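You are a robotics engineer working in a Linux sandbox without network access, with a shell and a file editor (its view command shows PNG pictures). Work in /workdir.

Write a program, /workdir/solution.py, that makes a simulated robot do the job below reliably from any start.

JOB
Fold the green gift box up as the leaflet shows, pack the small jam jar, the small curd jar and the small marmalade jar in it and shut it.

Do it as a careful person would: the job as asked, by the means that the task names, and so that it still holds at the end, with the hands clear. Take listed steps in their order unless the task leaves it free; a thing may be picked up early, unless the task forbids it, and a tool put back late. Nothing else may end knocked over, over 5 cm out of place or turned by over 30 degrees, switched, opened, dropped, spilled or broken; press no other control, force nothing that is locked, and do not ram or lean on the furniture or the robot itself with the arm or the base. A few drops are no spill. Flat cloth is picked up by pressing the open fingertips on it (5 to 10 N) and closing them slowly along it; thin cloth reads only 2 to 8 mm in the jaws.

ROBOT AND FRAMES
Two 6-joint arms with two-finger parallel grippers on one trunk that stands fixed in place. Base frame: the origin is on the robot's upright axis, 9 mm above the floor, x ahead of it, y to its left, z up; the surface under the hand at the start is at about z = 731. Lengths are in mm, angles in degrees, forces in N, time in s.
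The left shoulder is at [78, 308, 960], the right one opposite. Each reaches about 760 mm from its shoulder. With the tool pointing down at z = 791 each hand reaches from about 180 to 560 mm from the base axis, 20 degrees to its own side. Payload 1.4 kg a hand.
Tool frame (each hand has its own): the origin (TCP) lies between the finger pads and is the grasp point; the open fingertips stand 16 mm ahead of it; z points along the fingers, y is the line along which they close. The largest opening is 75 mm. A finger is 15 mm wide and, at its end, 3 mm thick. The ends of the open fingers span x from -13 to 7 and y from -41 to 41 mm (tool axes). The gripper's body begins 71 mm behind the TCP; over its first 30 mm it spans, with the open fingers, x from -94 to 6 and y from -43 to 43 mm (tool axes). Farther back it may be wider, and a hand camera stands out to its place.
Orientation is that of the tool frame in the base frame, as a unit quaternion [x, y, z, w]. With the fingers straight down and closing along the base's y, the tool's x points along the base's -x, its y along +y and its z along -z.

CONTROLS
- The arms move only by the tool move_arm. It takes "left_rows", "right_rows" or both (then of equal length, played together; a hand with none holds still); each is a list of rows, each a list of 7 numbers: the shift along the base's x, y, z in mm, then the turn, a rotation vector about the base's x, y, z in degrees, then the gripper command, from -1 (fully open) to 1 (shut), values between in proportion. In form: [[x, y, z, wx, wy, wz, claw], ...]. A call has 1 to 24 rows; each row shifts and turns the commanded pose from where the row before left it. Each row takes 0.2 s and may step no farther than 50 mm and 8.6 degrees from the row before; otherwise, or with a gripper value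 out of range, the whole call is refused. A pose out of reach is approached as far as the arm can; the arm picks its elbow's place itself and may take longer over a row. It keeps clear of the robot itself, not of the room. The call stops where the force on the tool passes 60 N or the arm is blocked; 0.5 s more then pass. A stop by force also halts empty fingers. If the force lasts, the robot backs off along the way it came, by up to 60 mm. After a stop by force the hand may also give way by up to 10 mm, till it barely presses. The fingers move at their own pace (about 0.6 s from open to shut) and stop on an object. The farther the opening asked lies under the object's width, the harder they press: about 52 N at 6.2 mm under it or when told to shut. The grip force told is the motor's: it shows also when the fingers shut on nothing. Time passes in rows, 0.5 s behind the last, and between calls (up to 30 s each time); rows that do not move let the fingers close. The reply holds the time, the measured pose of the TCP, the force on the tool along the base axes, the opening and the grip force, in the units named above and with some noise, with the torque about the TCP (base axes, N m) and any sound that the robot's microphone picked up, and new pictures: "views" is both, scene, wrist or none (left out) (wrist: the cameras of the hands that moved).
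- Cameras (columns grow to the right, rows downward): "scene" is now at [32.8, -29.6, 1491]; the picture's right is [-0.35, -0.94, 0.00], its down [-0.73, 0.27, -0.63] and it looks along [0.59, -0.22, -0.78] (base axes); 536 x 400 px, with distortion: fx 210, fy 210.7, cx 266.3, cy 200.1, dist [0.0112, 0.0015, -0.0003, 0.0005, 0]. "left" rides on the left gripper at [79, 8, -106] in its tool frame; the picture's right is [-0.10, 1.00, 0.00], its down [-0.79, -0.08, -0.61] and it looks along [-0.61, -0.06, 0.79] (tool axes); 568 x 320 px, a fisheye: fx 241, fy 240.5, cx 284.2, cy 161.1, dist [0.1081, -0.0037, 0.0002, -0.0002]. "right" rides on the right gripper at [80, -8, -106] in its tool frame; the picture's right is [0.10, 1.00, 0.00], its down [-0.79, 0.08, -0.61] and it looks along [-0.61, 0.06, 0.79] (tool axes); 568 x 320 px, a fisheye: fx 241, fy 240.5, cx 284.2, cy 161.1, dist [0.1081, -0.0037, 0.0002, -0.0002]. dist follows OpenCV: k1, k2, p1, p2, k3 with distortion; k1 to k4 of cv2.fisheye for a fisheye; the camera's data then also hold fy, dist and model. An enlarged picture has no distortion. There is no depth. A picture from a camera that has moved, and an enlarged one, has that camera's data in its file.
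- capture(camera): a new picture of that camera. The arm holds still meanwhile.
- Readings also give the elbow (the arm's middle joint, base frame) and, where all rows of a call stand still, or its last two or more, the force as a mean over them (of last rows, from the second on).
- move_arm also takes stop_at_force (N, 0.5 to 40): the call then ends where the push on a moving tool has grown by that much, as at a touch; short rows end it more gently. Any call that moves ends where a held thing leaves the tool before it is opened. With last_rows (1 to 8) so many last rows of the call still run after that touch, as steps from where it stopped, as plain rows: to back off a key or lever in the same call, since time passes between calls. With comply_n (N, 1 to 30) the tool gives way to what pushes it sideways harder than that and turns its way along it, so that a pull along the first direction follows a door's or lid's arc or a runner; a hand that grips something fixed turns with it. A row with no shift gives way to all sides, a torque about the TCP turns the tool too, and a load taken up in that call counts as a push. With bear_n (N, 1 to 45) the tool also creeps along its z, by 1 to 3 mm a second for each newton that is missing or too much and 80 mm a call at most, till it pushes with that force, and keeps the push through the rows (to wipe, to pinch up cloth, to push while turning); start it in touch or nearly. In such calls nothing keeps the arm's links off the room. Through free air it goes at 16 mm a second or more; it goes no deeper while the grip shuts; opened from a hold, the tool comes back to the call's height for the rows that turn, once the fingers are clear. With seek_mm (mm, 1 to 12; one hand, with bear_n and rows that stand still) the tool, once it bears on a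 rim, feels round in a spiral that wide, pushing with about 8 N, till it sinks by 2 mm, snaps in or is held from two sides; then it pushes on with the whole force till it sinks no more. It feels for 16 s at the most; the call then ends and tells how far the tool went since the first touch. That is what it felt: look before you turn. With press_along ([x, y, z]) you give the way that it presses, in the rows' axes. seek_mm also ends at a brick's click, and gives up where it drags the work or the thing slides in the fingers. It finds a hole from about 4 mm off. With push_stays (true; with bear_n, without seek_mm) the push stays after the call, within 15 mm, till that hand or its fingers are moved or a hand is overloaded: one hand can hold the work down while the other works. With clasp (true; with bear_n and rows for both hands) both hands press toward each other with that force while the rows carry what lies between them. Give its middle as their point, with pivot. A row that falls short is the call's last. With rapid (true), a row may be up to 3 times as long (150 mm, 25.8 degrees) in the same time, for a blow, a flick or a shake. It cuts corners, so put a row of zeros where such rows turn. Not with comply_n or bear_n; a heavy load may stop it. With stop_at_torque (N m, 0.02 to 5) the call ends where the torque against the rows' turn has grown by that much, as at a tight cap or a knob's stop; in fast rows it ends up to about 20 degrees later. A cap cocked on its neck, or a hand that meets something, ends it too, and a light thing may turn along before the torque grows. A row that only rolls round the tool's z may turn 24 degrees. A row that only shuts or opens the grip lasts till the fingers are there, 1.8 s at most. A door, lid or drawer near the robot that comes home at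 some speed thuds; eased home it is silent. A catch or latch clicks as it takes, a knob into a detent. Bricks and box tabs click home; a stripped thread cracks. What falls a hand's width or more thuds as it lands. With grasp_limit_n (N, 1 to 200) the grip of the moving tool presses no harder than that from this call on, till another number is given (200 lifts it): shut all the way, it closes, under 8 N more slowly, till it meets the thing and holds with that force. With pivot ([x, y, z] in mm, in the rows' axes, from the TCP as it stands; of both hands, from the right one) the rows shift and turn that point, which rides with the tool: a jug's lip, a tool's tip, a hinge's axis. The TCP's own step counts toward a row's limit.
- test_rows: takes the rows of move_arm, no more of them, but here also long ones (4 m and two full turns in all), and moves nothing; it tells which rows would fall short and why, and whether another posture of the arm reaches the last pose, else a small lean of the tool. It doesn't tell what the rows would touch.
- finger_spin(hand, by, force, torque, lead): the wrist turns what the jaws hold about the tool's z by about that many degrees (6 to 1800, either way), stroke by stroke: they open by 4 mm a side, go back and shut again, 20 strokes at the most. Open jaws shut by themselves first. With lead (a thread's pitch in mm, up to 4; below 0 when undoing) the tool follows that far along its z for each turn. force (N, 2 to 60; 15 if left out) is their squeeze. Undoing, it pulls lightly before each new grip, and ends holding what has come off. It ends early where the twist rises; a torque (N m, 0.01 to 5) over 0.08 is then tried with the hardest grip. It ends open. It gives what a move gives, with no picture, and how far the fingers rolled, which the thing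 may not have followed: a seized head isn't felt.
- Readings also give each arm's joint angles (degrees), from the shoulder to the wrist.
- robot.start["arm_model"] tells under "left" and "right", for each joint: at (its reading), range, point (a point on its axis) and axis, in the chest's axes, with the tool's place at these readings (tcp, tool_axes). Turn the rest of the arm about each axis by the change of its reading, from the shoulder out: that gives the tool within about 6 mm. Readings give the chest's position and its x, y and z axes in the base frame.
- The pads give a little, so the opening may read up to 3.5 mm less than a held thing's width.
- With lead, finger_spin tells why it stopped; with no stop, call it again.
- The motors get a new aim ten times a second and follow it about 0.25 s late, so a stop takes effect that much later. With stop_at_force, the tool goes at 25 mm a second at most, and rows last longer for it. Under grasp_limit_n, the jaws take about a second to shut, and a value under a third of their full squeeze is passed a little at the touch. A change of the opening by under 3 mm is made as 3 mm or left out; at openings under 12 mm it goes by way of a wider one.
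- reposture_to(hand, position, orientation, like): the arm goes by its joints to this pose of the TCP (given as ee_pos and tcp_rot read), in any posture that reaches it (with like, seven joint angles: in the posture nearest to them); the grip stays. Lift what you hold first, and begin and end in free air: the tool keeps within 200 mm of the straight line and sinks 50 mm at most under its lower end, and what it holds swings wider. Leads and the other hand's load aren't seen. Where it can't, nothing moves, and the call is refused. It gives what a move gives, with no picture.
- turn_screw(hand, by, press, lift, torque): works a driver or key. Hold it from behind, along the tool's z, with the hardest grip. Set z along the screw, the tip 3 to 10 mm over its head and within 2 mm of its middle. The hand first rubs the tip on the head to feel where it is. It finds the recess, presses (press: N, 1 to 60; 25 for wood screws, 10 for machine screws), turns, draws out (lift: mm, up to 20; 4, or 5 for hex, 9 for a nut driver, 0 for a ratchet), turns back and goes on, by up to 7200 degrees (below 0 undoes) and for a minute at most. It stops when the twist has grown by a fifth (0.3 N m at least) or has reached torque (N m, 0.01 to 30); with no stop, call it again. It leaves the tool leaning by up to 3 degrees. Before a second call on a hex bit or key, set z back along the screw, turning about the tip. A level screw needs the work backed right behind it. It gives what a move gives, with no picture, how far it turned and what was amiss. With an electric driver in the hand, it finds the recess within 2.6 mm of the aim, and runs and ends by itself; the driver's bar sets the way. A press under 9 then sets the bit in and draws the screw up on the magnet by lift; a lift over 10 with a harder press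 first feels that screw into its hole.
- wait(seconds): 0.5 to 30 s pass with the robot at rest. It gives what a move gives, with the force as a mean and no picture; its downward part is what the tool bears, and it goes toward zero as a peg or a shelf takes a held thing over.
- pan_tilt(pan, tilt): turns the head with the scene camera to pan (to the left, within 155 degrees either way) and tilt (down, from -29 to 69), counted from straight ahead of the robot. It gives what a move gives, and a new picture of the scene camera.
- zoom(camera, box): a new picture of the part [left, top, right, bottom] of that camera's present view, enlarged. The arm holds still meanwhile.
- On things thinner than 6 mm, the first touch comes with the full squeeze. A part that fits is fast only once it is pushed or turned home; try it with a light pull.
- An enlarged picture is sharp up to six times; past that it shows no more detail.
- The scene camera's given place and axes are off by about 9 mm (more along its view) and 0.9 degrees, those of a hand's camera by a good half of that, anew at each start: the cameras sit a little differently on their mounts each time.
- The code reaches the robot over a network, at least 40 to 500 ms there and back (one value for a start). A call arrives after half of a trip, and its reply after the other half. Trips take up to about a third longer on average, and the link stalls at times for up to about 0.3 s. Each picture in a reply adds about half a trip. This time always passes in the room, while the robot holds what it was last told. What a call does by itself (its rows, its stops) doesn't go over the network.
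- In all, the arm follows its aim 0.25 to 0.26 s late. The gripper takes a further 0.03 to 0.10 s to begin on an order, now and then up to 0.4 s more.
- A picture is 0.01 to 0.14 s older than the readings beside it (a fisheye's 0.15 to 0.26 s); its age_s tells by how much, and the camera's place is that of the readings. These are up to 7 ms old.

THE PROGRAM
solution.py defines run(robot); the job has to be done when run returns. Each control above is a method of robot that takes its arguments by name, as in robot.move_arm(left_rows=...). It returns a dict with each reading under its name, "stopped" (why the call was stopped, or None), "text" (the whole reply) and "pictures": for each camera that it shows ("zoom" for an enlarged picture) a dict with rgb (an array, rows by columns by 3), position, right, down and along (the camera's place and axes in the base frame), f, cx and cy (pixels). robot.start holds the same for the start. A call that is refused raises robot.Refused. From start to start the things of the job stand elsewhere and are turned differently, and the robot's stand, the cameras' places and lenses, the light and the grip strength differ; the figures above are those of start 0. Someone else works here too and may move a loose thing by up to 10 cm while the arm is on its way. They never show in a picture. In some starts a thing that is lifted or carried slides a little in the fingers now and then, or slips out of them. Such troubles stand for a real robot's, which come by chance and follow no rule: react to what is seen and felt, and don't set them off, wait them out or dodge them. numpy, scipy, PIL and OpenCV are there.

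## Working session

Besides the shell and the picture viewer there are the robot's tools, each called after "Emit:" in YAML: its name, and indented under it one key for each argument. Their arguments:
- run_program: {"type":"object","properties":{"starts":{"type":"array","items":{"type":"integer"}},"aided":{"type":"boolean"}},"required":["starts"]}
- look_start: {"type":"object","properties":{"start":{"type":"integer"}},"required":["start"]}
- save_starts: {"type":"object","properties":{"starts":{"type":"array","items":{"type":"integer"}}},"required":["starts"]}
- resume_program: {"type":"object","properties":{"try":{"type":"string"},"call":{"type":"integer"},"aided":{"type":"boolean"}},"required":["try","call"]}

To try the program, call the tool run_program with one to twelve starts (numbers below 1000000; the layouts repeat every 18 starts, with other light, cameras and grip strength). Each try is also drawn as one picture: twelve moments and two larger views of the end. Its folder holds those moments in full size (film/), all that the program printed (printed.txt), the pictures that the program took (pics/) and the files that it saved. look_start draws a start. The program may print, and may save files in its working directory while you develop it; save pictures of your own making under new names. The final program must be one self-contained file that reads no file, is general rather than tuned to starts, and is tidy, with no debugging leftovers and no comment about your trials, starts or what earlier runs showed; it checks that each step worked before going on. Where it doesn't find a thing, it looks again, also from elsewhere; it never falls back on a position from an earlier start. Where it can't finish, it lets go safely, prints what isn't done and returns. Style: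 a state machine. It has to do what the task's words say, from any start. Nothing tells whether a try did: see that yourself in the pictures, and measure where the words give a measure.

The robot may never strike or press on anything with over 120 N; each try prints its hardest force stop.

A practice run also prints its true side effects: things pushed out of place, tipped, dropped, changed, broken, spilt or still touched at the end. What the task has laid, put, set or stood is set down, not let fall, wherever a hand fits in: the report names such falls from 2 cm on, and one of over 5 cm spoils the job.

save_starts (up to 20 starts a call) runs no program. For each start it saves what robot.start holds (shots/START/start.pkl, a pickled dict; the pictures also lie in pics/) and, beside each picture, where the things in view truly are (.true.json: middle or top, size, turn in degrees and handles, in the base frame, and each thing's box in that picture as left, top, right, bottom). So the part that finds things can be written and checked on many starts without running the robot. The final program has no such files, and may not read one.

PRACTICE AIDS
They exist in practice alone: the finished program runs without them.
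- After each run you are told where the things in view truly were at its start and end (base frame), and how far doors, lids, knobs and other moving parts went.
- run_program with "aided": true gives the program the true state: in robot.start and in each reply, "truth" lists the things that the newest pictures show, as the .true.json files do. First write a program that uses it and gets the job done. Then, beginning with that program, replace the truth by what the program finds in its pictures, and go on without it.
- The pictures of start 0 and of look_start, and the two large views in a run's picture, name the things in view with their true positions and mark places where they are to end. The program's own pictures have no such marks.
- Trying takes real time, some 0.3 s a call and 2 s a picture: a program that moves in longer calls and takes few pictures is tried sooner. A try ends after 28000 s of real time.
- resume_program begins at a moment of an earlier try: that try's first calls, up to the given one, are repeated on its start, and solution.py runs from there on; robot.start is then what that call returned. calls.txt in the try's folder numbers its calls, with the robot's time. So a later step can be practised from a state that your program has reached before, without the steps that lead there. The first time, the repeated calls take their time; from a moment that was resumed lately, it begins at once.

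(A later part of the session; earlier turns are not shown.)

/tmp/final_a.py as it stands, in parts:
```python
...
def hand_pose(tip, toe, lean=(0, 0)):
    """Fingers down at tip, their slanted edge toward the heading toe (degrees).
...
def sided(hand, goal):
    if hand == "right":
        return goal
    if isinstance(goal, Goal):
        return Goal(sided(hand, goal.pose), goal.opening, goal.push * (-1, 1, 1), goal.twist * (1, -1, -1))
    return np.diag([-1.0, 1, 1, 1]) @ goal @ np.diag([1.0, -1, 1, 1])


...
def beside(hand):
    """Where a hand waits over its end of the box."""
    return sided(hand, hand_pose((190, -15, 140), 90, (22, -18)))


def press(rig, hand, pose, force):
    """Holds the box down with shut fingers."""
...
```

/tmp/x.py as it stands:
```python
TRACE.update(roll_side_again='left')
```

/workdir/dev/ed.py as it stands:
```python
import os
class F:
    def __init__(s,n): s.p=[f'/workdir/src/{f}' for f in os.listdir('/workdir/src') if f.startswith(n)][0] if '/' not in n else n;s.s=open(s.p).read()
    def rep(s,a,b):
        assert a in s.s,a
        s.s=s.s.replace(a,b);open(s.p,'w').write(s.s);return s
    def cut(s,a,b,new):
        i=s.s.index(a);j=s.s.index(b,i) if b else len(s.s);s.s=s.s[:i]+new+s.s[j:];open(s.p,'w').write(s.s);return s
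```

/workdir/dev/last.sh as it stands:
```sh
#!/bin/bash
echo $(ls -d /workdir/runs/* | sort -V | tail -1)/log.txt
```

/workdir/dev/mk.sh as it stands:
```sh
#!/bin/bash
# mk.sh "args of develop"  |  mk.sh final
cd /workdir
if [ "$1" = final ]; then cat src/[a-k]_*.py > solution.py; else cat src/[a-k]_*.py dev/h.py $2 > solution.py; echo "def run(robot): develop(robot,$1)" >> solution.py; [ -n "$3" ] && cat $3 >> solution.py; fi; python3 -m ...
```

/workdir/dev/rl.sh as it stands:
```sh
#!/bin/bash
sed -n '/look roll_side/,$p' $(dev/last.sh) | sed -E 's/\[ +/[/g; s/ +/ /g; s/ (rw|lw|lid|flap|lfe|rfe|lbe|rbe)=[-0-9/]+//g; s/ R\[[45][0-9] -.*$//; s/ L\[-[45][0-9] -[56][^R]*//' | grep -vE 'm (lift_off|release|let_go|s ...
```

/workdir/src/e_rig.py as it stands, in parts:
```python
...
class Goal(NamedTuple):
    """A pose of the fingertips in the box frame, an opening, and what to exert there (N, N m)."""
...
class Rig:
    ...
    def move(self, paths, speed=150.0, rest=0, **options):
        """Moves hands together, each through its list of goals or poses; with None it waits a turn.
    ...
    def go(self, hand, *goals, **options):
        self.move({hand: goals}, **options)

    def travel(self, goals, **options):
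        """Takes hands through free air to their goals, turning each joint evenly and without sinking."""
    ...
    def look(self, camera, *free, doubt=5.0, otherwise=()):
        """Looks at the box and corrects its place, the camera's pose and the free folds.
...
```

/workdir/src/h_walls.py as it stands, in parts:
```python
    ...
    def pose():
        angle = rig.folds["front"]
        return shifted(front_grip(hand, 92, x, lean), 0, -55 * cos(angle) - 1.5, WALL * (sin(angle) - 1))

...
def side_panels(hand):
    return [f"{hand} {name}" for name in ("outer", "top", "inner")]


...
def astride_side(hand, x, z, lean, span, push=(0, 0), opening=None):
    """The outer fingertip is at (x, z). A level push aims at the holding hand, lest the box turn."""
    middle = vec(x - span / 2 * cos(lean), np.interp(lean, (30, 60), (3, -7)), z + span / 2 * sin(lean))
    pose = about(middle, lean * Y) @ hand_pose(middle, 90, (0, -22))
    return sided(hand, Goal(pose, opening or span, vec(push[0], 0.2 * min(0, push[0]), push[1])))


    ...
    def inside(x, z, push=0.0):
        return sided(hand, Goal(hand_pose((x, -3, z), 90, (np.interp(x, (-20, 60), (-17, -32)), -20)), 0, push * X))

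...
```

View /workdir/view/m.png

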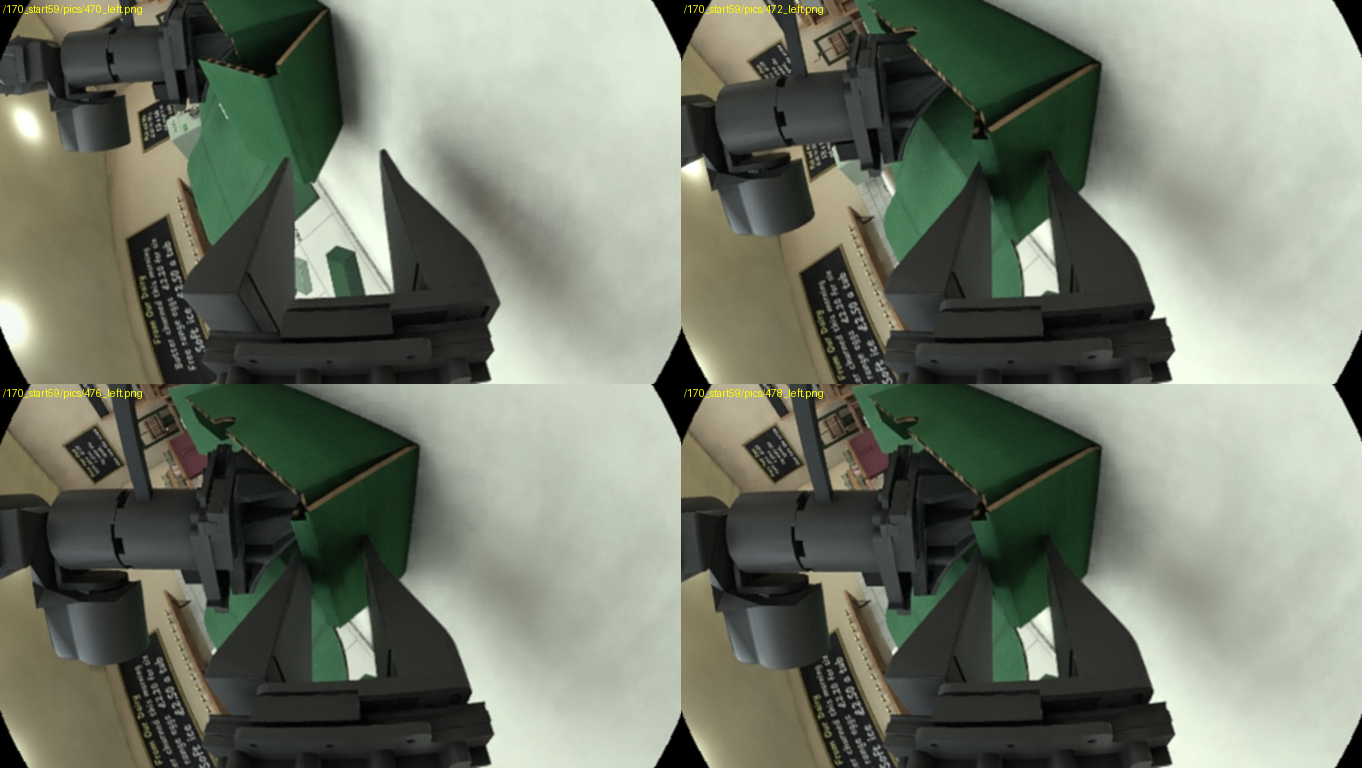

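```bash
cd /workdir && python3 - <<'E'
import sys
sys.path.insert(0,'dev')
from ed import F
F('h_').cut('''    def inside(x, z, push=0.0):''','''    rig.folds.update(zip(side_panels(hand), (90, 85, 95)))''','''    def inside(x, z, push=0.0):
        return sided(hand, Goal(hand_pose((x, -3, z), 90, (np.interp(x, (20, 82), (-17, -38)), -20)), 0, push * X))

    def bearing(inward, down):
        return astride_side(hand, 95, 45, 48, 31, (-inward, -down))

    rig.travel({hand: astride_side(hand, 215, 100, 55, 45), other: inside(-30, 130)})
    press(rig, other, inside(-20, 4).pose, 20)
    rig.go(hand, astride_side(hand, 185, 25, 62, 45))
    rig.look(hand, *side_panels(hand), doubt=4)
    rig.go(hand, *[astride_side(hand, *step) for step in (
        (135, 32, 64, 62), (115, 40, 64, 66, (-1, 0)), (95, 44, 50, 55, (-3.5, 0)))], bearing(4, 8), speed=60, rest=1)
    rig.move({hand: [bearing(2, 10)], other: [rig.pose(other), inside(-15, 60), inside(40, 55)]}, speed=100)
    rig.move({hand: [bearing(2, 10), bearing(3, 10)], other: [inside(50, 38), inside(58, 28, 1)]}, speed=40, rest=1)
    rig.move({hand: [bearing(4, 11), bearing(5.5, 12)], other: [inside(70, 21, 2), inside(82, 17, 4)]}, speed=40, rest=1)
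    rig.move({hand: [bearing(7, 20)], other: [inside(82, 17, 4)]}, speed=40, rest=2)
    rig.move({hand: [bearing(2, 12)], other: [inside(60, 22)]}, speed=60)
    rig.move({hand: [bearing(0, 0), astride_side(hand, 125, 60, 48, 40), beside(hand)],
              other: [inside(30, 40), inside(-20, 130), beside(other)]}, speed=100)
''')
E
dev/mk.sh "resume=('170_start59',407),until='RIGHT_ROLL',most=1" /tmp/x.py; head -3 runs/170_start59/calls.txt; tail -1 runs/170_start59/calls.txt
```

```text
1 1.4 s pan_tilt
2 4.9 s move_arm
3 5.0 s capture
439 749.3 s move_arm
```

Emit:
resume_program:
  try: "170_start59"
  call: 407
  aided: true

```text
start 59: the program ran to its end; ended at 725 s after 34 calls; force stops 0; side effects: none; picture: runs/171_start59/film.png
truly, at the start (base frame, mm): green gift box middle [425.0, 128.0, 737.0], turned 39.0 degrees; small jam jar middle [357.0, 434.0, 755.0], turned 6.0 degrees; green gift box inside top [422.0, 131.0, 738.0], turned 39.0 degrees; small curd jar middle [539.0, 411.0, 755.0], turned 66.0 degrees; small marmalade jar middle [448.0, -106.0, 755.0], turned -112.0 degrees; green gift box left inner wall middle [274.0, 7.0, 737.0], turned to -0.0 degrees (shut 90.0, open 0.0); green gift box left wall top middle [300.0, 28.0, 737.0], turned to -0.0 degrees (shut 90.0, open 0.0); green gift box left outer wall middle [327.0, 50.0, 737.0], turned to -0.0 degrees (shut 90.0, open 0.0); green gift box left front ear middle [388.0, -6.0, 737.0], turned to -0.0 degrees (shut 90.0, open 0.0); green gift box lid middle [321.0, 256.0, 737.0], turned to -0.0 degrees (shut 90.0, open 0.0); green gift box right lid wing middle [403.0, 322.0, 737.0], turned to 0.0 degrees (shut 90.0, open 0.0); green gift box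 tuck flap middle [273.0, 317.0, 737.0], turned to -0.0 degrees (shut 90.0, open 0.0); green gift box left back ear middle [286.0, 121.0, 737.0], turned to 0.0 degrees (shut 90.0, open 0.0); green gift box back wall middle [372.0, 193.0, 737.0], turned to -0.0 degrees (shut 90.0, open 0.0); green gift box right back ear middle [461.0, 262.0, 737.0], turned to 0.0 degrees (shut 90.0, open 0.0); green gift box left lid wing middle [240.0, 190.0, 737.0], turned to 0.0 degrees (shut 90.0, open 0.0)
truly, at the end (base frame, mm): green gift box middle [404.0, -1.0, 737.0], turned -95.0 degrees; small jam jar middle [357.0, 434.0, 755.0], turned 6.0 degrees; green gift box inside top [408.0, -1.0, 738.0], turned -95.0 degrees; small curd jar middle [539.0, 411.0, 755.0], turned 66.0 degrees; small marmalade jar middle [626.0, -274.0, 755.0], turned -137.0 degrees; green gift box left inner wall middle [413.0, 107.0, 805.0], turned to 64.5 degrees (shut 90.0, open 0.0); green gift box left wall top middle [415.0, 134.0, 788.0], turned to 38.6 degrees (shut 90.0, open 0.0); green gift box left lid wing middle [515.0, 95.0, 831.0], turned to -1.3 degrees (shut 90.0, open 0.0); green gift box left front ear middle [376.0, 94.0, 771.0], turned to 86.0 degrees (shut 90.0, open 0.0); green gift box left back ear middle [448.0, 90.0, 771.0], turned to 79.5 degrees (shut 90.0, open 0.0); green gift box lid middle [506.0, -9.0, 831.0], turned to -36.2 degrees (shut 90.0, open 0.0); green gift box left outer wall middle [413.0, 113.0, 761.0], turned to 48.8 degrees (shut 90.0, open 0.0); green gift box front wall middle [346.0, 4.0, 767.0], turned to 77.5 degrees (shut 90.0, open 0.0); green gift box tuck flap middle [561.0, -14.0, 885.0], turned to 7.7 degrees (shut 90.0, open 0.0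); green gift box back wall middle [462.0, -6.0, 768.0], turned to 77.6 degrees (shut 90.0, open 0.0); green gift box right inner wall middle [389.0, -181.0, 785.0], turned to 0.8 degrees (shut 90.0, open 0.0)
truly, parts that move: green gift box left inner wall turns from 90 (shut) to 0 (open) degrees: -0 at the start, -0 to 112.1 on the way, 64.5 at the end; green gift box left wall top turns from 90 (shut) to 0 (open) degrees: -0 at the start, -0 to 69.5 on the way, 38.6 at the end; green gift box left outer wall turns from 90 (shut) to 0 (open) degrees: -0 at the start, -0 to 90.4 on the way, 48.8 at the end; green gift box left front ear turns from 90 (shut) to 0 (open) degrees: -0 at the start, -0 to 90 on the way, 86 at the end; green gift box lid turns from 90 (shut) to 0 (open) degrees: -0 at the start, -36.2 to -0 on the way, -36.2 at the end; green gift box right lid wing turns from 90 (shut) to 0 (open) degrees: 0 at the start, 0 to 0 on the way, 0 at the end; green gift box tuck flap turns from 90 (shut) to 0 (open) degrees: -0 at the start, -0 to 7.7 on the way, 7.7 at the end; green gift box left back ear turns from 90 (shut) to 0 (open) degrees: 0 at the start, 0 to 91.4 on the way, 79.5 at the end
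Trying to roll the left side wall in: the left outer panel stands at 52 degrees.
```

```bash
cd /workdir && dev/rl.sh
```

```text
 417 look roll_side_again l #1 63/83 err[-2.7 5.3] -1.2 lo=52/51 lt=39/39 li=67/64
 418 m roll_side_again L[-85 -16 45] lag[1 13 12] F[2 0 -5] w30.5
 > 419 box 408 -6 -86 lt=49 lo=86 li=86 front=84 back=78 ro=27
 420 m roll_side_again L[-87 -14 43] lag[3 11 14] F[0 0 -6] w30.8 R[-39 -2 54] lag[-1 -1 1] F[-1 0 -1] w0.0
 > 421 box 408 -6 -86 lt=50 lo=87 li=88 front=84 back=79
 422 m roll_side_again L[-87 -15 42] lag[3 12 15] F[1 0 -6] w30.5 R[-60 -3 31] lag[2 0 -3] F[-3 1 -2] w0.0
 > 423 box 408 -6 -86 t3 li=102 lt=46 lo=88 front=84 back=79
 424 m roll_side_again L[-96 -34 22] lag[12 31 35] F[2 0 -3] w30.2 R[-96 -3 29] lag[14 0 -12] F[-2 0 -1] w0.0
 > 425 box 417 17 -77 t15 li=107 lo=89 lt=58 front=84 back=79
 426 m roll_side_again L[-101 -44 10] lag[16 41 47] F[1 -2 -7] w30.2 R[-96 -3 29] lag[14 0 -12] F[-2 0 -1] w0.0
 > 427 box 415 22 -77 t23 li=108 lo=90 lt=59 front=81 back=79
 428 m roll_side_again L[-103 -41 12] lag[19 38 45] F[-2 0 0] w30.5 R[-63 -2 22] lag[3 -1 0] F[2 0 1] w0.0
 > 429 box 409 23 -82 t19 lo=89 li=103 front=80 lt=59 back=79 ro=28
 430 m roll_side_again L[-190 -13 140] lag[0 -2 0] F[-1 0 2] w40.3 R[191 -16 141] lag[-1 1 -1] F[0 0 0] w0.0
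 > 431 box 404 -1 -95 lt=39 li=64 lo=52 ro=28
 432 m lock_side L[-86 1 74] lag[1 -1 0] F[0 0 -1] w0.0
 433 look require_rolled l #3 101/138 err[-5.4 2.5] -1.0 lo=52/49 lt=40/42 li=70/73
!! Trying to roll the left side wall in: the left outer panel stands at 52 degrees.
END 441 State.RECOVER box 404 -1 -95 li=64 lt=39 lo=49 front=78 back=78 cpu 18
```

```bash
cd /workdir && ls && ls src dev && wc -l src/*.py && diff /tmp/h_old.py src/h_walls.py
```

```text
__pycache__
dev
old
pics
runs
shots
solution.py
src
start0
view
dev:
base.py
body.pkl
c.sh
cal.pkl
cal1.py
cal2.py
chk.py
d_see_old.py
dry.py
e1.py
e10.py
e11.py
e12.py
e13.py
e14.py
e15.py
e16.py
e17.py
e18.py
e19.py
e2.py
e20.py
e21.py
e22.py
e23.py
e24.py
e25.py
e26.py
e27.py
e28.py
e29.py
e3.py
e30.py
e31.py
e32.py
e33.py
e34.py
e35.py
e36.py
e37.py
e38.py
e39.py
e4.py
e40.py
e41.py
e42.py
e43.py
e44.py
e45.py
e46.py
e47.py
e48.py
e49.py
e5.py
e50.py
e51.py
e52.py
e53.py
e54.py
e55.py
e56.py
e57.py
e6.py
e7.py
e8.py
e9.py
ed.py
fing.py
fing2.py
geo0.py
gr.py
h.py
hj.py
jb.py
jc.py
jp.py
jr.py
kid.py
last.sh
lay.py
layouts.pkl
lg.sh
ll.py
ll.sh
lv.py
mk.sh
montage.py
off.py
ops.py
ops_old.py
ortho.npy
ortho.py
outl.py
peek.py
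probe_an.py
probe_an2.py
probe_an3.py
pv.py
rl.sh
rng.py
ro.sh
sag.py
sag2.py
sil.py
sm.sh
split.py
split2.py
t1.py
t2.py
t_find.py
tb.py
tk.sh
top.py
top2.py
top3.py
tr.sh
x1.py
x2.py
x3.py
xj.py

src:
a_geom.py
b_cam.py
c_arm.py
d_see.py
d_table.py
e_rig.py
f_hands.py
g_plan.py
h_walls.py
i_jars.py
j_lid.py
k_main.py
   190 src/a_geom.py
   104 src/b_cam.py
   132 src/c_arm.py
   155 src/d_see.py
   196 src/d_table.py
   342 src/e_rig.py
    96 src/f_hands.py
   220 src/g_plan.py
   478 src/h_walls.py
   239 src/i_jars.py
   253 src/j_lid.py
   152 src/k_main.py
  2557 total
365a366,372
> def astride_side(hand, x, z, lean, span, push=(0, 0), opening=None):
>     """The outer fingertip is at (x, z). A level push aims at the holding hand, lest the box turn."""
>     middle = vec(x - span / 2 * cos(lean), np.interp(lean, (30, 60), (3, -7)), z + span / 2 * sin(lean))
>     pose = about(middle, lean * Y) @ hand_pose(middle, 90, (0, -22))
>     return sided(hand, Goal(pose, opening or span, vec(push[0], 0.2 * min(0, push[0]), push[1])))
> 
> 
373,378d379
<     def astride(x, z, lean, span, push=(0, 0), opening=None):
<         """The outer fingertip is at (x, z). A level push aims at the holding hand, lest the box turn."""
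<         middle = vec(x - span / 2 * cos(lean), np.interp(lean, (30, 60), (3, -7)), z + span / 2 * sin(lean))
<         pose = about(middle, lean * Y) @ hand_pose(middle, 90, (0, -22))
<         return sided(hand, Goal(pose, opening or span, vec(push[0], 0.2 * min(0, push[0]), push[1])))
< 
380c381
<         goals = [astride(*step) for step in steps]
---
>         goals = [astride_side(hand, *step) for step in steps]
384,385c385,386
<     rig.travel({hand: astride(255, 110, 55, 45)})
<     rig.go(hand, astride(245, 22, 62, 40), astride(200, 18, 62, 40))
---
>     rig.travel({hand: astride_side(hand, 255, 110, 55, 45)})
>     rig.go(hand, astride_side(hand, 245, 22, 62, 40), astride_side(hand, 200, 18, 62, 40))
409a411,437
> def roll_side_again(rig, hand):
>     """For a wall that has sprung open: one hand bears on its top while the other pushes its inner half home."""
>     other = OTHER[hand]
> 
>     def inside(x, z, push=0.0):
>         return sided(hand, Goal(hand_pose((x, -3, z), 90, (np.interp(x, (20, 82), (-17, -38)), -20)), 0, push * X))
> 
>     def bearing(inward, down):
>         return astride_side(hand, 95, 45, 48, 31, (-inward, -down))
> 
>     rig.travel({hand: astride_side(hand, 215, 100, 55, 45), other: inside(-30, 130)})
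>     press(rig, other, inside(-20, 4).pose, 20)
>     rig.go(hand, astride_side(hand, 185, 25, 62, 45))
>     rig.look(hand, *side_panels(hand), doubt=4)
>     rig.go(hand, *[astride_side(hand, *step) for step in (
>         (135, 32, 64, 62), (115, 40, 64, 66, (-1, 0)), (95, 44, 50, 55, (-3.5, 0)))], bearing(4, 8), speed=60, rest=1)
>     rig.move({hand: [bearing(2, 10)], other: [rig.pose(other), inside(-15, 60), inside(40, 55)]}, speed=100)
>     rig.move({hand: [bearing(2, 10), bearing(3, 10)], other: [inside(50, 38), inside(58, 28, 1)]}, speed=40, rest=1)
>     rig.move({hand: [bearing(4, 11), bearing(5.5, 12)], other: [inside(70, 21, 2), inside(82, 17, 4)]}, speed=40, rest=1)
>     rig.move({hand: [bearing(7, 20)], other: [inside(82, 17, 4)]}, speed=40, rest=2)
>     rig.move({hand: [bearing(2, 12)], other: [inside(60, 22)]}, speed=60)
>     rig.move({hand: [bearing(0, 0), astride_side(hand, 125, 60, 48, 40), beside(hand)],
>               other: [inside(30, 40), inside(-20, 130), beside(other)]}, speed=100)
>     rig.folds.update(zip(side_panels(hand), (90, 85, 95)))
>     rig.expect_box(8, 4)
> 
> 
438,442c466,469
<         if rig.folds[f"{hand} inner"] < 40 and rig.folds["back"] < 82:
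<             pull_back_upright(rig, hand)
<         elif rig.folds["back"] < 74:
<             pull_back_upright(rig, OTHER[hand])
<         roll_side(rig, hand)
---
>         sprung = rig.folds[f"{hand} inner"] > 40
>         if rig.folds["back"] < (74 if sprung else 82):
>             pull_back_upright(rig, OTHER[hand] if sprung else hand)
>         (roll_side_again if sprung else roll_side)(rig, hand)
```

```bash
cd /workdir && cat /tmp/h_old.py
```

```text
# ---------------------------------------------------------------- leaflet step 2: front and back walls

FRONT_CREASE = vec(0, -HALF_Y, BOARD / 2)
PRISING_FORCES = ((10, 2), (10, 2), (14, 7), (8, 2), (14, 2))  # the fingers' squeeze and the whole hand's shove
CREASE_SETTING = 2.5  # seconds for which a crease is held, so that it springs back less


def prise_up(rig, name, edge, squeeze, shove):
    """Bends a flat panel up: one finger presses behind its crease while the other squeezes its free edge."""
    hand, span, gap = "right", 74, 5.5
    out, edge = np.sign(edge[1]) * Y, vec(*edge, 0)
    axis = np.cross(out, Z)

    def standing(lean):
        level = up(about(edge, lean * Y) @ hand_pose(edge + (gap - span / 2) * out, 180), 6 * sin(lean))
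        return about(edge + gap * out, -2.4 * axis) @ level

    def goal(pose, inner, outer, opening):
        arm = pose[:3, 1] * np.sign(pose[:3, 1] @ out) * span / 2000
        return Goal(pose, opening, inner + outer, np.cross(arm, outer - inner))

    def tipped(angle):
        return about(edge - (span - gap) * out + BOARD * Z, angle * axis) @ shifted(landed, *(-gap / 2 * out))

    landed = max(map(standing, range(0, 31, 3)), key=lambda pose: min(joint_margin(hand, rig.box @ pose), 20))
    holding = -(27.5 + 0.75 * shove) * Z - shove * out
    rig.travel({hand: Goal(backed(landed, 60), span), "left": aside(rig, "left")})
    rig.go(hand, up(landed, 12))
    rig.look(hand)
    rig.settle(hand, tolerance=2.5)
    rig.go(hand, goal(landed, -Z, -Z, span), speed=30)
    rig.go(hand, goal(landed, -20 * Z, -8 * Z, span), speed=100)
    rig.go(hand, goal(tipped(0), holding, -5 * Z, 0), grasp_limit_n=squeeze, rest=2)
    angle = 0
    while angle + rig.folds[name] < 38 and rig.width(hand) > 57:
        angle += 8
        rig.go(hand, goal(tipped(angle), holding, 4 * Z, 0), speed=40)
    rig.go(hand, goal(tipped(angle), -10 * Z, 0 * Z, FULL_OPENING), rest=1)
    rig.go(hand, tipped(angle), backed(tipped(angle), 25), backed(landed, 80), grasp_limit_n=200)
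    rig.folds[name] = 12
    rig.expect_box(8, 2)
    rig.look(hand, name, doubt=6)


def lift_edge(job, name, edge):
    """Each stroke leaves the edge higher, and so gives the next one a better hold. After a slip the forces change."""
    rig, slips = job.rig, 0
    for _ in range(8):
        before = rig.folds[name]
        if before < 13:
            prise_up(rig, name, edge, *PRISING_FORCES[slips % len(PRISING_FORCES)])
            slips += rig.folds[name] < max(before + 1, 4)
        if remoteness(rig.box, job.plan.sideways) > 60:
            place_blank(job)
    require_fold(rig, name, 11, 105)


def lift_edges(job):
    if job.rig.folds["front"] < 45:
        lift_edge(job, "front", (30, -LID_Y))
    if job.rig.folds["back"] < 28:
        lift_edge(job, "flap", (0, END_Y))


def pusher(tip, elevation, lean):
    """Fingers at tip whose wrist rises from the lid's side by elevation and leans toward the robot."""
    return pointing(tip, vec(sin(lean), cos(elevation) * cos(lean), sin(elevation) * cos(lean)), X)


def wall_stroke(side, steps, radius, drag=0.0):
    """Goals on the outside of the back (side 1) or front wall (-1); steps: wall angle, elevation, force."""
    goals = []
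    for angle, elevation, force in steps:
        along, inward = vec(0, side * cos(angle), sin(angle)), vec(0, -side * sin(angle), cos(angle))
        tip = vec(-30, side * HALF_Y, BOARD / 2) + radius * along - 4.2 * inward
        goals.append(Goal(pusher(tip, 90 - side * (90 - elevation), 10), 0,
                          force * inward + min(force, 12) * drag * along))
    return goals


def raise_front(job):
    """The wall is folded far over, since it springs back by nearly half."""
    rig, hand, other = job.rig, "right", "left"
    if rig.folds["front"] > 75:
        return
    hold = pusher((-30, 31, 4), 61, 15)
    over = wall_stroke(-1, [(8, 45, 0), (25, 45, 1), (45, 45, 3), (65, 45, 4), (90, 45, 4.5),
                            (115, 45, 5), (136, 55, 7), (146, 60, 19), (157, 63, 27)], 52)
    back = wall_stroke(-1, [(148, 60, 8), (130, 50, 3), (105, 50, 1), (85, 45, 0), (65, 45, 0)], 52)
    rig.travel({hand: Goal(up(hold, 80), 0), other: Goal(shifted(over[0].pose, 0, -35, 70), 0)})
    press(rig, hand, hold, 22)
    rig.go(other, shifted(over[0].pose, 0, -30, 8))
    rig.look(other, "front", doubt=4)
    rig.go(other, shifted(over[0].pose, 0, -22, 0))
    rig.settle(other)
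    rig.go(other, *over, speed=80, rest=2)
    rig.go(other, *back, shifted(back[-1].pose, 0, -40, 70), speed=100)
    before, ears = dict(rig.folds), [f"{side} front ear" for side in HANDS]
    rig.folds.update(dict.fromkeys(ears, -35), front=86)
    rig.look(other, "front", *ears, doubt=6, otherwise=[before])
    lift_off(rig, hand, 60)
    require_fold(rig, "front", 70, 105)


def pull_lid_up(rig, hand):
    """Pinches the flap and swings the lid up taut, so that only the back wall's crease gives."""
    def entering(y, z):
        return Goal(pusher(vec(0, END_Y + y, z) + 18 * vec(0, -sin(33), cos(33)), 33, 10), 36)

    def on_flap(back, lid, flap, pull=0):
        tip = carry(panel_frames({"back": back, "lid": lid, "flap": flap})["flap"], (0, END_Y - 20, BOARD / 2))
        return Goal(pusher(tip, back + lid + flap, 10), push=pull * vec(0, cos(back + 15), sin(back + 15)))

    rig.go(hand, entering(25, 15))
    rig.look(hand, "flap", doubt=4)
    rig.go(hand, entering(20, 5))
    rig.settle(hand)
    grip, sprung = on_flap(5, 4, 22).pose, on_flap(41, 0, 13).pose
    rig.go(hand, entering(-14, 5), grip, Goal(grip, 0), speed=100, rest=2, grasp_limit_n=200)
    require_card(rig, hand)
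    rig.go(hand, *[on_flap(*step, 4) for step in ((20, 3, 18), (42, 2, 12), (65, 2, 6), (88, 2, -2))], speed=100)
    require_card(rig, hand)
    rig.folds.update(back=38)
    rig.go(hand, on_flap(65, 1, 6, 2), sprung, Goal(sprung, 24), None, backed(sprung, 45), speed=120)


def crease_back(rig, hand, other):
    """A finger gets behind the wall and folds it far over, while the other hand holds the blank against it."""
    rig.go(hand, pusher((-30, 170, 25), 33, 10), speed=120)
    rig.go(hand, *wall_stroke(1, [(25, 30, 0), (45, 30, 1), (65, 32, 2)], 58), speed=80)
    hold = rig.goal[other]
    for steps in ([(78, 32, 3), (90, 32, 4), (100, 33, 8), (112, 36, 11)], [(124, 41, 11), (136, 46, 12)],
                  [(146, 50, 21), (157, 53, 29)]):
        counter = [hold._replace(push=hold.push + 0.4 * force * sin(angle) * Y) for angle, _, force in steps]
        rig.move({hand: wall_stroke(1, steps, 59, 0.15), other: counter}, speed=70, rest=1)
    time.sleep(CREASE_SETTING)
    back = wall_stroke(1, [(148, 52, 9), (130, 46, 3), (105, 38, 1), (85, 33, 0), (65, 30, 0)], 58)
    rig.move({hand: back, other: [hold]}, speed=100)
    rig.folds.update({f"{side} back ear": -35 for side in HANDS}, back=82, lid=-32)
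    rig.go(hand, shifted(back[-1].pose, 0, 130, 30))


def raise_back(job):
    """A wall that rests short of upright would later keep the side walls from locking, and is creased again."""
    rig, hand, other = job.rig, "right", "left"
    hold, outside = pusher((-22, -24, 4), 107, 7), Goal(pusher((0, END_Y + 10, 85), 33, 10), 0)
    for _ in range(3):
        if rig.folds["back"] > 81.5:
            break
        rig.travel({hand: outside, other: Goal(up(hold, 90), 0)})
        press(rig, other, hold, 22)
        if rig.folds["back"] < 28:
            pull_lid_up(rig, hand)
            rig.go(hand, outside, speed=120)
        before = dict(rig.folds)
        crease_back(rig, hand, other)
        lift_off(rig, other, 100)
        rig.look(other, "front", "back", "lid", "flap", doubt=8, otherwise=[before])
    require_fold(rig, "back", 70, 105)


def front_grip(hand, angle, x, lean):
    return about(FRONT_CREASE, (90 - angle) * X) @ sided(hand, hand_pose((x, -HALF_Y, 39.5), 180, (lean, 0)))


def holding_front(pose, down, torque):
    """Presses down through the front wall's crease, and the wall inward with a torque."""
    lever = (vec(pose[0, 3], *FRONT_CREASE[1:]) - pose[:3, 3]) / 1000
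    return Goal(pose, None, -down * Z, np.cross(lever, -down * Z) - torque * X)


def pinch_front(rig, hand, x, lean):
    def pose():
        angle = rig.folds["front"]
        return shifted(front_grip(hand, 92, x, lean), 0, -55 * cos(angle) - 1.5, WALL * (sin(angle) - 1))

    rig.go(hand, Goal(up(pose(), 95), 36), up(pose(), 45))
    rig.look(hand, "front")
    rig.go(hand, up(pose(), 35), pose(), speed=100)
    rig.go(hand, Goal(pose(), 0), grasp_limit_n=200, rest=2)
    require_card(rig, hand)


def hold_front(rig, hand):
    pinch_front(rig, hand, 45, 32)
    rig.folds["front"] = np.clip(rig.folds["front"], 86, 90)
    rig.go(hand, holding_front(front_grip(hand, rig.folds["front"], 45, 32), 14, 0.02), speed=80)


def carried(goal, start, target):
    """Goals that ride with the box from its place at the start to the target."""
    shifts = [inverse(start) @ between(start, target, share) for share in np.linspace(0, 1, 6)]
    return [goal._replace(pose=shift @ goal.pose, push=shift[:3, :3] @ goal.push) for shift in shifts]


def drag_box(rig, target):
    """Takes the open box along by its front wall."""
    hand, other = "right", "left"
    over_lid = [waypoint(rig, hand, (0, 240, 230))] if rig.pose(hand)[1, 3] > 100 else []
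    rig.travel({other: aside(rig, other)})
    rig.go(hand, *over_lid, waypoint(rig, hand, (30, 20, 240)))
    pinch_front(rig, hand, 30, 25)
    rig.go(hand, *carried(holding_front(up(front_grip(hand, 88, 30, 25), 3), 0, 0.04), rig.box, target), speed=120)
    rig.settle(hand, tolerance=5)
    rig.expect_box(6, 3, target)
    if rig.folds["left outer"] < 78:
        rig.folds["front"] = 80
    let_go(rig, hand)


def shove_box(rig, target):
    """Takes the box along between both hands, once its lid overhangs the front wall."""
    def at_end(hand, gap, force=0):
        return sided(hand, Goal(hand_pose((HALF_X + 4 + gap, 0, 22), 90, (35, -15)), 0, -force * X))

    rig.travel({hand: Goal(beside(hand), 0) for hand in HANDS})
    rig.move({hand: [at_end(hand, 30)] for hand in HANDS})
    rig.move({hand: [at_end(hand, 0, 1), *carried(at_end(hand, 0, 7), rig.box, target)] for hand in HANDS}, speed=60)
    rig.expect_box(10, 5, target)
    poses = {hand: rig.pose(hand) for hand in HANDS}
    rig.move({hand: [pose, backed(pose, 50), beside(hand)] for hand, pose in poses.items()}, speed=100)


def turn_box(job):
    rig, target, lowered = job.rig, job.plan.facing, wings_inside(job.rig)
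    if remoteness(rig.box, target) > (55 if lowered else 28):
        (shove_box if lowered else drag_box)(rig, target)
        rig.look("right", "front", "back", "lid")
        distance, angle = offset(rig.box, target)
        require(distance < 30 and angle < 10, "the box hasn't come round")


# ---------------------------------------------------------------- leaflet step 3: ears

def fold_ear(rig, hand, wall, force):
    name, front = f"{hand} {wall} ear", wall == "front"
    sagged = 78 if rig.folds[f"{OTHER[hand]} {wall} ear"] < -20 else 64 if front else 56

    def outside(angle, push=0.0, gap=5, reach=34, lift=0):
        leaning_wall = min(rig.folds[wall], np.interp(angle, (40, 140), (95, sagged)))
        T = panel_frames({wall: leaning_wall, f"right {wall} ear": angle})[f"right {wall} ear"]
        tip = carry(T, (EAR_X + reach, -76 if front else 76, -gap)) + lift * Z
        if front:
            pose = hand_pose(tip, 32, (np.interp(angle, (90, 150), (22, 12)), -12))
        else:
            pose = hand_pose(tip, np.interp(angle, (20, 70), (60, 32)), (np.interp(angle, (20, 70), (34, 20)), -22))
        return sided(hand, Goal(pose, 0, push * T[:3, 2]))

    def under_wing(angle, dx, dy, z=13):
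        x, y, _ = carry(panel_frames({wall: rig.folds[wall], "right back ear": angle})["right back ear"], (137, 72, 0))
        return sided(hand, Goal(hand_pose((x + dx, y + dy, z), 88, (52, -15)), 0))

    angle = rig.folds[name]
    hooked = not front and angle < 25
    rig.go(hand, *((under_wing(angle, 45, -50, 70), under_wing(angle, 30, 10, 22)) if hooked else
                   (outside(angle + 25, 0, 0, 85, 70), outside(angle, 0, 5, 75))))
    rig.look(hand, wall, name, doubt=6)
    angle, hook = rig.folds[name], []
    if hooked:
        rig.go(hand, under_wing(angle, 15, 22, 16), under_wing(angle, -18, 22))
        hook, angle = [under_wing(angle, -18, 10), under_wing(max(angle, 0), -18, 8, 15)], max(angle, 0) + 25
    else:
        rig.go(hand, outside(angle, 0, 18, 65), outside(angle, 0, 18))
    rig.settle(hand, tolerance=2.5)
    rig.go(hand, *hook, *[outside(a, np.interp(a, (-35, 5, 158), (0, force, 3))) for a in np.linspace(angle, 158, 8)],
           speed=80, rest=1)
    rig.go(hand, outside(130, 1.3), outside(100), outside(70, 0, 8), outside(55, 0, 15, 45, 70), speed=110)
    rig.folds.update({name: 85, wall: sagged + 2})
    rig.look(hand, wall, name, doubt=7, otherwise=[{name: angle, wall: 82} for angle in (-25, 10, 45)])
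    require_fold(rig, name, 74, 125)


def fold_ears(job):
    rig = job.rig
    for hand in ("right", "left"):
        other, walls = OTHER[hand], [wall for wall in ("front", "back") if rig.folds[f"{hand} {wall} ear"] < 74]
        if walls:
            rig.travel({hand: sided(hand, hand_pose((170, -60, 110), 60, (20, -10)))})
            rig.travel({other: waypoint(rig, other, (-110 if hand == "right" else 110, -20, 150))})
            press(rig, other, sided(hand, hand_pose((-32, -3, 4), 90, (-17, -20))), 22)
            for wall in walls:
                fold_ear(rig, hand, wall, job.choice((1.2, 2, 2.8)))
            lift_off(rig, other, 110)


# ---------------------------------------------------------------- leaflet steps 4 and 5: side walls

SPRUNG_OPEN, LOCKED = (50, 38, 70), (90, 92, 88)  # folds of the outer wall, the wall top and the inner wall


def side_panels(hand):
    return [f"{hand} {name}" for name in ("outer", "top", "inner")]


def require_rolled(rig, hand):
    rig.look(hand, *side_panels(hand), otherwise=[dict(zip(side_panels(hand), SPRUNG_OPEN))])
    require_fold(rig, f"{hand} outer", 78, 102)


def raise_side(rig, hand):
    """The other hand lifts the box by its front wall, so that a finger gets under the side wall.

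    The front wall is left leaning, which keeps its ear off the rising side.
    """
    other = OTHER[hand]

    def low(x):
        return sided(hand, hand_pose((x, -25, 9), 90, (48, -15)))

    def under(angles, reach, force, dip, lean):
        T = panel_frames(dict(zip(side_panels("right"), angles)))["right inner"]
        pose = hand_pose(carry(T, (INNER_X + reach, -6, -3.5)), 90, lean)
        return sided(hand, Goal(pose, 0, -force * vec(cos(dip), 0, sin(dip))))

    rig.travel({hand: Goal(up(low(END_X + 25), 90), 0)})
    rig.go(hand, up(low(END_X + 25), 15))
    pinch_front(rig, other, 45, 22)
    grip = front_grip(other, 80, 45, 22)
    rig.go(other, holding_front(grip, 2, 0.04), up(front_grip(other, 72, 45, 22), 30))
    rig.folds["front"] = 80
    rig.go(hand, low(END_X + 25), low(END_X - 16), speed=100)
    rig.go(other, holding_front(grip, 2, 0.04), holding_front(grip, 14, 0.04), speed=80)
    require_card(rig, other)
    rig.go(hand, *[under(*step) for step in (
        ((15, 5, 5), 45, 0.4, -65, (48, -15)), ((40, 8, 8), 42, 0.7, -35, (50, -15)),
        ((62, 8, 6), 40, 1, -10, (52, -20)), ((84, 10, 8), 40, 1.3, 10, (52, -25)))], speed=100)
    rig.go(hand, *[under((angle, 4, 3), 40, 0, 0, (52, -20)) for angle in (62, 45, 28)])
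    before = dict(rig.folds)
    rig.folds.update(zip(side_panels(hand), (40, 3, 2)))
    rig.expect_box(5, 2)
    rig.look(hand, *side_panels(hand), otherwise=[before])
    rig.go(hand, up(low(END_X + 25), 50), up(low(END_X + 15), 125), beside(hand))
    require_fold(rig, f"{hand} outer", 25, 80)


def pull_back_upright(rig, hand):
    """Pulls the sagging back wall upright by its ear, which is turned in past the front ear."""
    name, upright = f"{hand} back ear", np.interp(rig.box[0, 3], (410, 470), (60, 42))

    def grip(wall, ear=90):
        T = panel_frames({"back": wall, "right back ear": ear})["right back ear"]
        return sided(hand, hand_pose(carry(T, (EAR_X + 29, HALF_Y + 28, BOARD / 2)), 90, (0, upright - wall)))

    def held(wall, down):
        pose = grip(wall, 108)
        return Goal(pose, None, -down * Z, X * (np.cross(HALF_Y * Y - pose[:3, 3], -down * Z)[0] / 1000 + 0.03))

    rig.go(hand, Goal(shifted(grip(rig.folds["back"], rig.folds[name]), 0, -20, 65), 32))
    rig.look(hand, "back", "front", name)
    pose = grip(rig.folds["back"], rig.folds[name])
    rig.go(hand, shifted(pose, 0, -15, 40), pose, speed=100)
    rig.settle(hand, tolerance=2)
    rig.go(hand, Goal(pose, 0), rest=2)
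    require_card(rig, hand)
    rig.go(hand, *map(held, np.linspace(rig.folds["back"], 94, 4), (1, 4, 10, 16)), speed=80, rest=2)
    rig.go(hand, Goal(grip(86), push=-2 * Z), speed=80)
    rig.folds["back"] = 85
    let_go(rig, hand)
    rig.expect_box(5, 2)
    rig.look(hand, "back", "front", name)
    require_fold(rig, "back", 79, 95)


def roll_side(rig, hand):
    """Rolls a raised side wall in between the open fingers, and slides its tab into the slot.

    Both fingers get under the wall before the other hand takes the front wall, whose ear may press it down.
    """
    other = OTHER[hand]

    def astride(x, z, lean, span, push=(0, 0), opening=None):
        """The outer fingertip is at (x, z). A level push aims at the holding hand, lest the box turn."""
        middle = vec(x - span / 2 * cos(lean), np.interp(lean, (30, 60), (3, -7)), z + span / 2 * sin(lean))
        pose = about(middle, lean * Y) @ hand_pose(middle, 90, (0, -22))
        return sided(hand, Goal(pose, opening or span, vec(push[0], 0.2 * min(0, push[0]), push[1])))

    def work(steps, **options):
        goals = [astride(*step) for step in steps]
        rig.move({hand: goals, other: [hold._replace(push=hold.push - 0.6 * goal.push[0] * X) for goal in goals]},
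                 **options)

    rig.travel({hand: astride(255, 110, 55, 45)})
    rig.go(hand, astride(245, 22, 62, 40), astride(200, 18, 62, 40))
    hold_front(rig, other)
    hold = rig.goal[other]
    rig.look(hand, *side_panels(hand), "back", "front", doubt=4, otherwise=[{f"{hand} outer": 14}])
    require_fold(rig, f"{hand} outer", 22, 80)
    work([(175, 25, 62, 45), (148, 42, 64, 62, (-1, 0)), (122, 50, 65, 70, (-1.5, -0.3)),
          (96, 47, 60, 65, (-2.8, -2.3)), (95, 40, 46, 51, (-2, -4.5))], speed=60, rest=1)
    rig.folds.update(zip(side_panels(hand), (90, 65, max(13, rig.folds[f"{hand} inner"] - 10))))
    rig.expect_box(6, 4)
    with contextlib.suppress(Trouble):
        rig.look(hand, *side_panels(hand))
    work([(95, 48, 30, 31, (-1.2, -7.5)), (95, 45, 14, 28, (-1, -7)), (95, 28, 4, 29, (-1, -5)),
          (95, 13, -3, 30, (-1, -3.5))], speed=60, rest=2)
    require(rig.lag(hand)[2] > -18, f"the {hand} inner wall doesn't go down")
    work([(95, 13, -3, 22, (-1, -1)), (95, 14, -2, 10, (0, 0), 8)], rest=2)
    work([(95, 12, -3, 10, (6, -10), 8)], speed=60, rest=2)
    work([(103, 6, -5, 18, (7.5, -7))], speed=20, rest=2)
    work([(103, 8, -2, 20), (105, 10, 0, 30), (105, 90, 0, 30)], speed=100)
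    rig.folds.update(zip(side_panels(hand), (90, 80, 100)))
    rig.expect_box(5, 2)
    require_rolled(rig, hand)
    let_go(rig, other)
    rig.go(other, beside(other))


def lock_side(rig, hand):
    """Presses on a rolled wall, so that its tab clicks home."""
    rim = sided(hand, hand_pose((85, 0, 66), 15, (0, -10)))
    rig.go(hand, Goal(up(rim, 30), 0), up(rim, 8))
    require_rolled(rig, hand)
    rig.settle(hand)
    rig.go(hand, Goal(rim, push=-2 * Z), Goal(rim, push=-15 * Z), speed=30, rest=1)
    lift_off(rig, hand, 60)
    rig.folds.update(zip(side_panels(hand), LOCKED))
    rig.folds.update({f"{hand} front ear": 90, f"{hand} back ear": 90}, front=89, back=89)
    require_rolled(rig, hand)


def raise_sides(job):
    rig = job.rig
    for hand in ("right", "left"):
        other = OTHER[hand]
        if rig.folds[f"{hand} outer"] < 25:
            raise_side(rig, hand)
            if hand == "left":
                rig.go(other, holding_front(front_grip(other, 92, 45, 22), 14, 0.07), speed=60, rest=1)
                rig.folds["front"] = 85
            let_go(rig, other)


def finish_side(rig, hand):
    if rig.folds[f"{hand} outer"] < 78:
        rig.travel({side: up(beside(side), 15) for side in HANDS})
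        if rig.folds[f"{hand} inner"] < 40 and rig.folds["back"] < 82:
            pull_back_upright(rig, hand)
        elif rig.folds["back"] < 74:
            pull_back_upright(rig, OTHER[hand])
        roll_side(rig, hand)
    lock_side(rig, hand)


def roll_left_side(job):
    finish_side(job.rig, "left")


def roll_right_side(job):
    finish_side(job.rig, "right")
```

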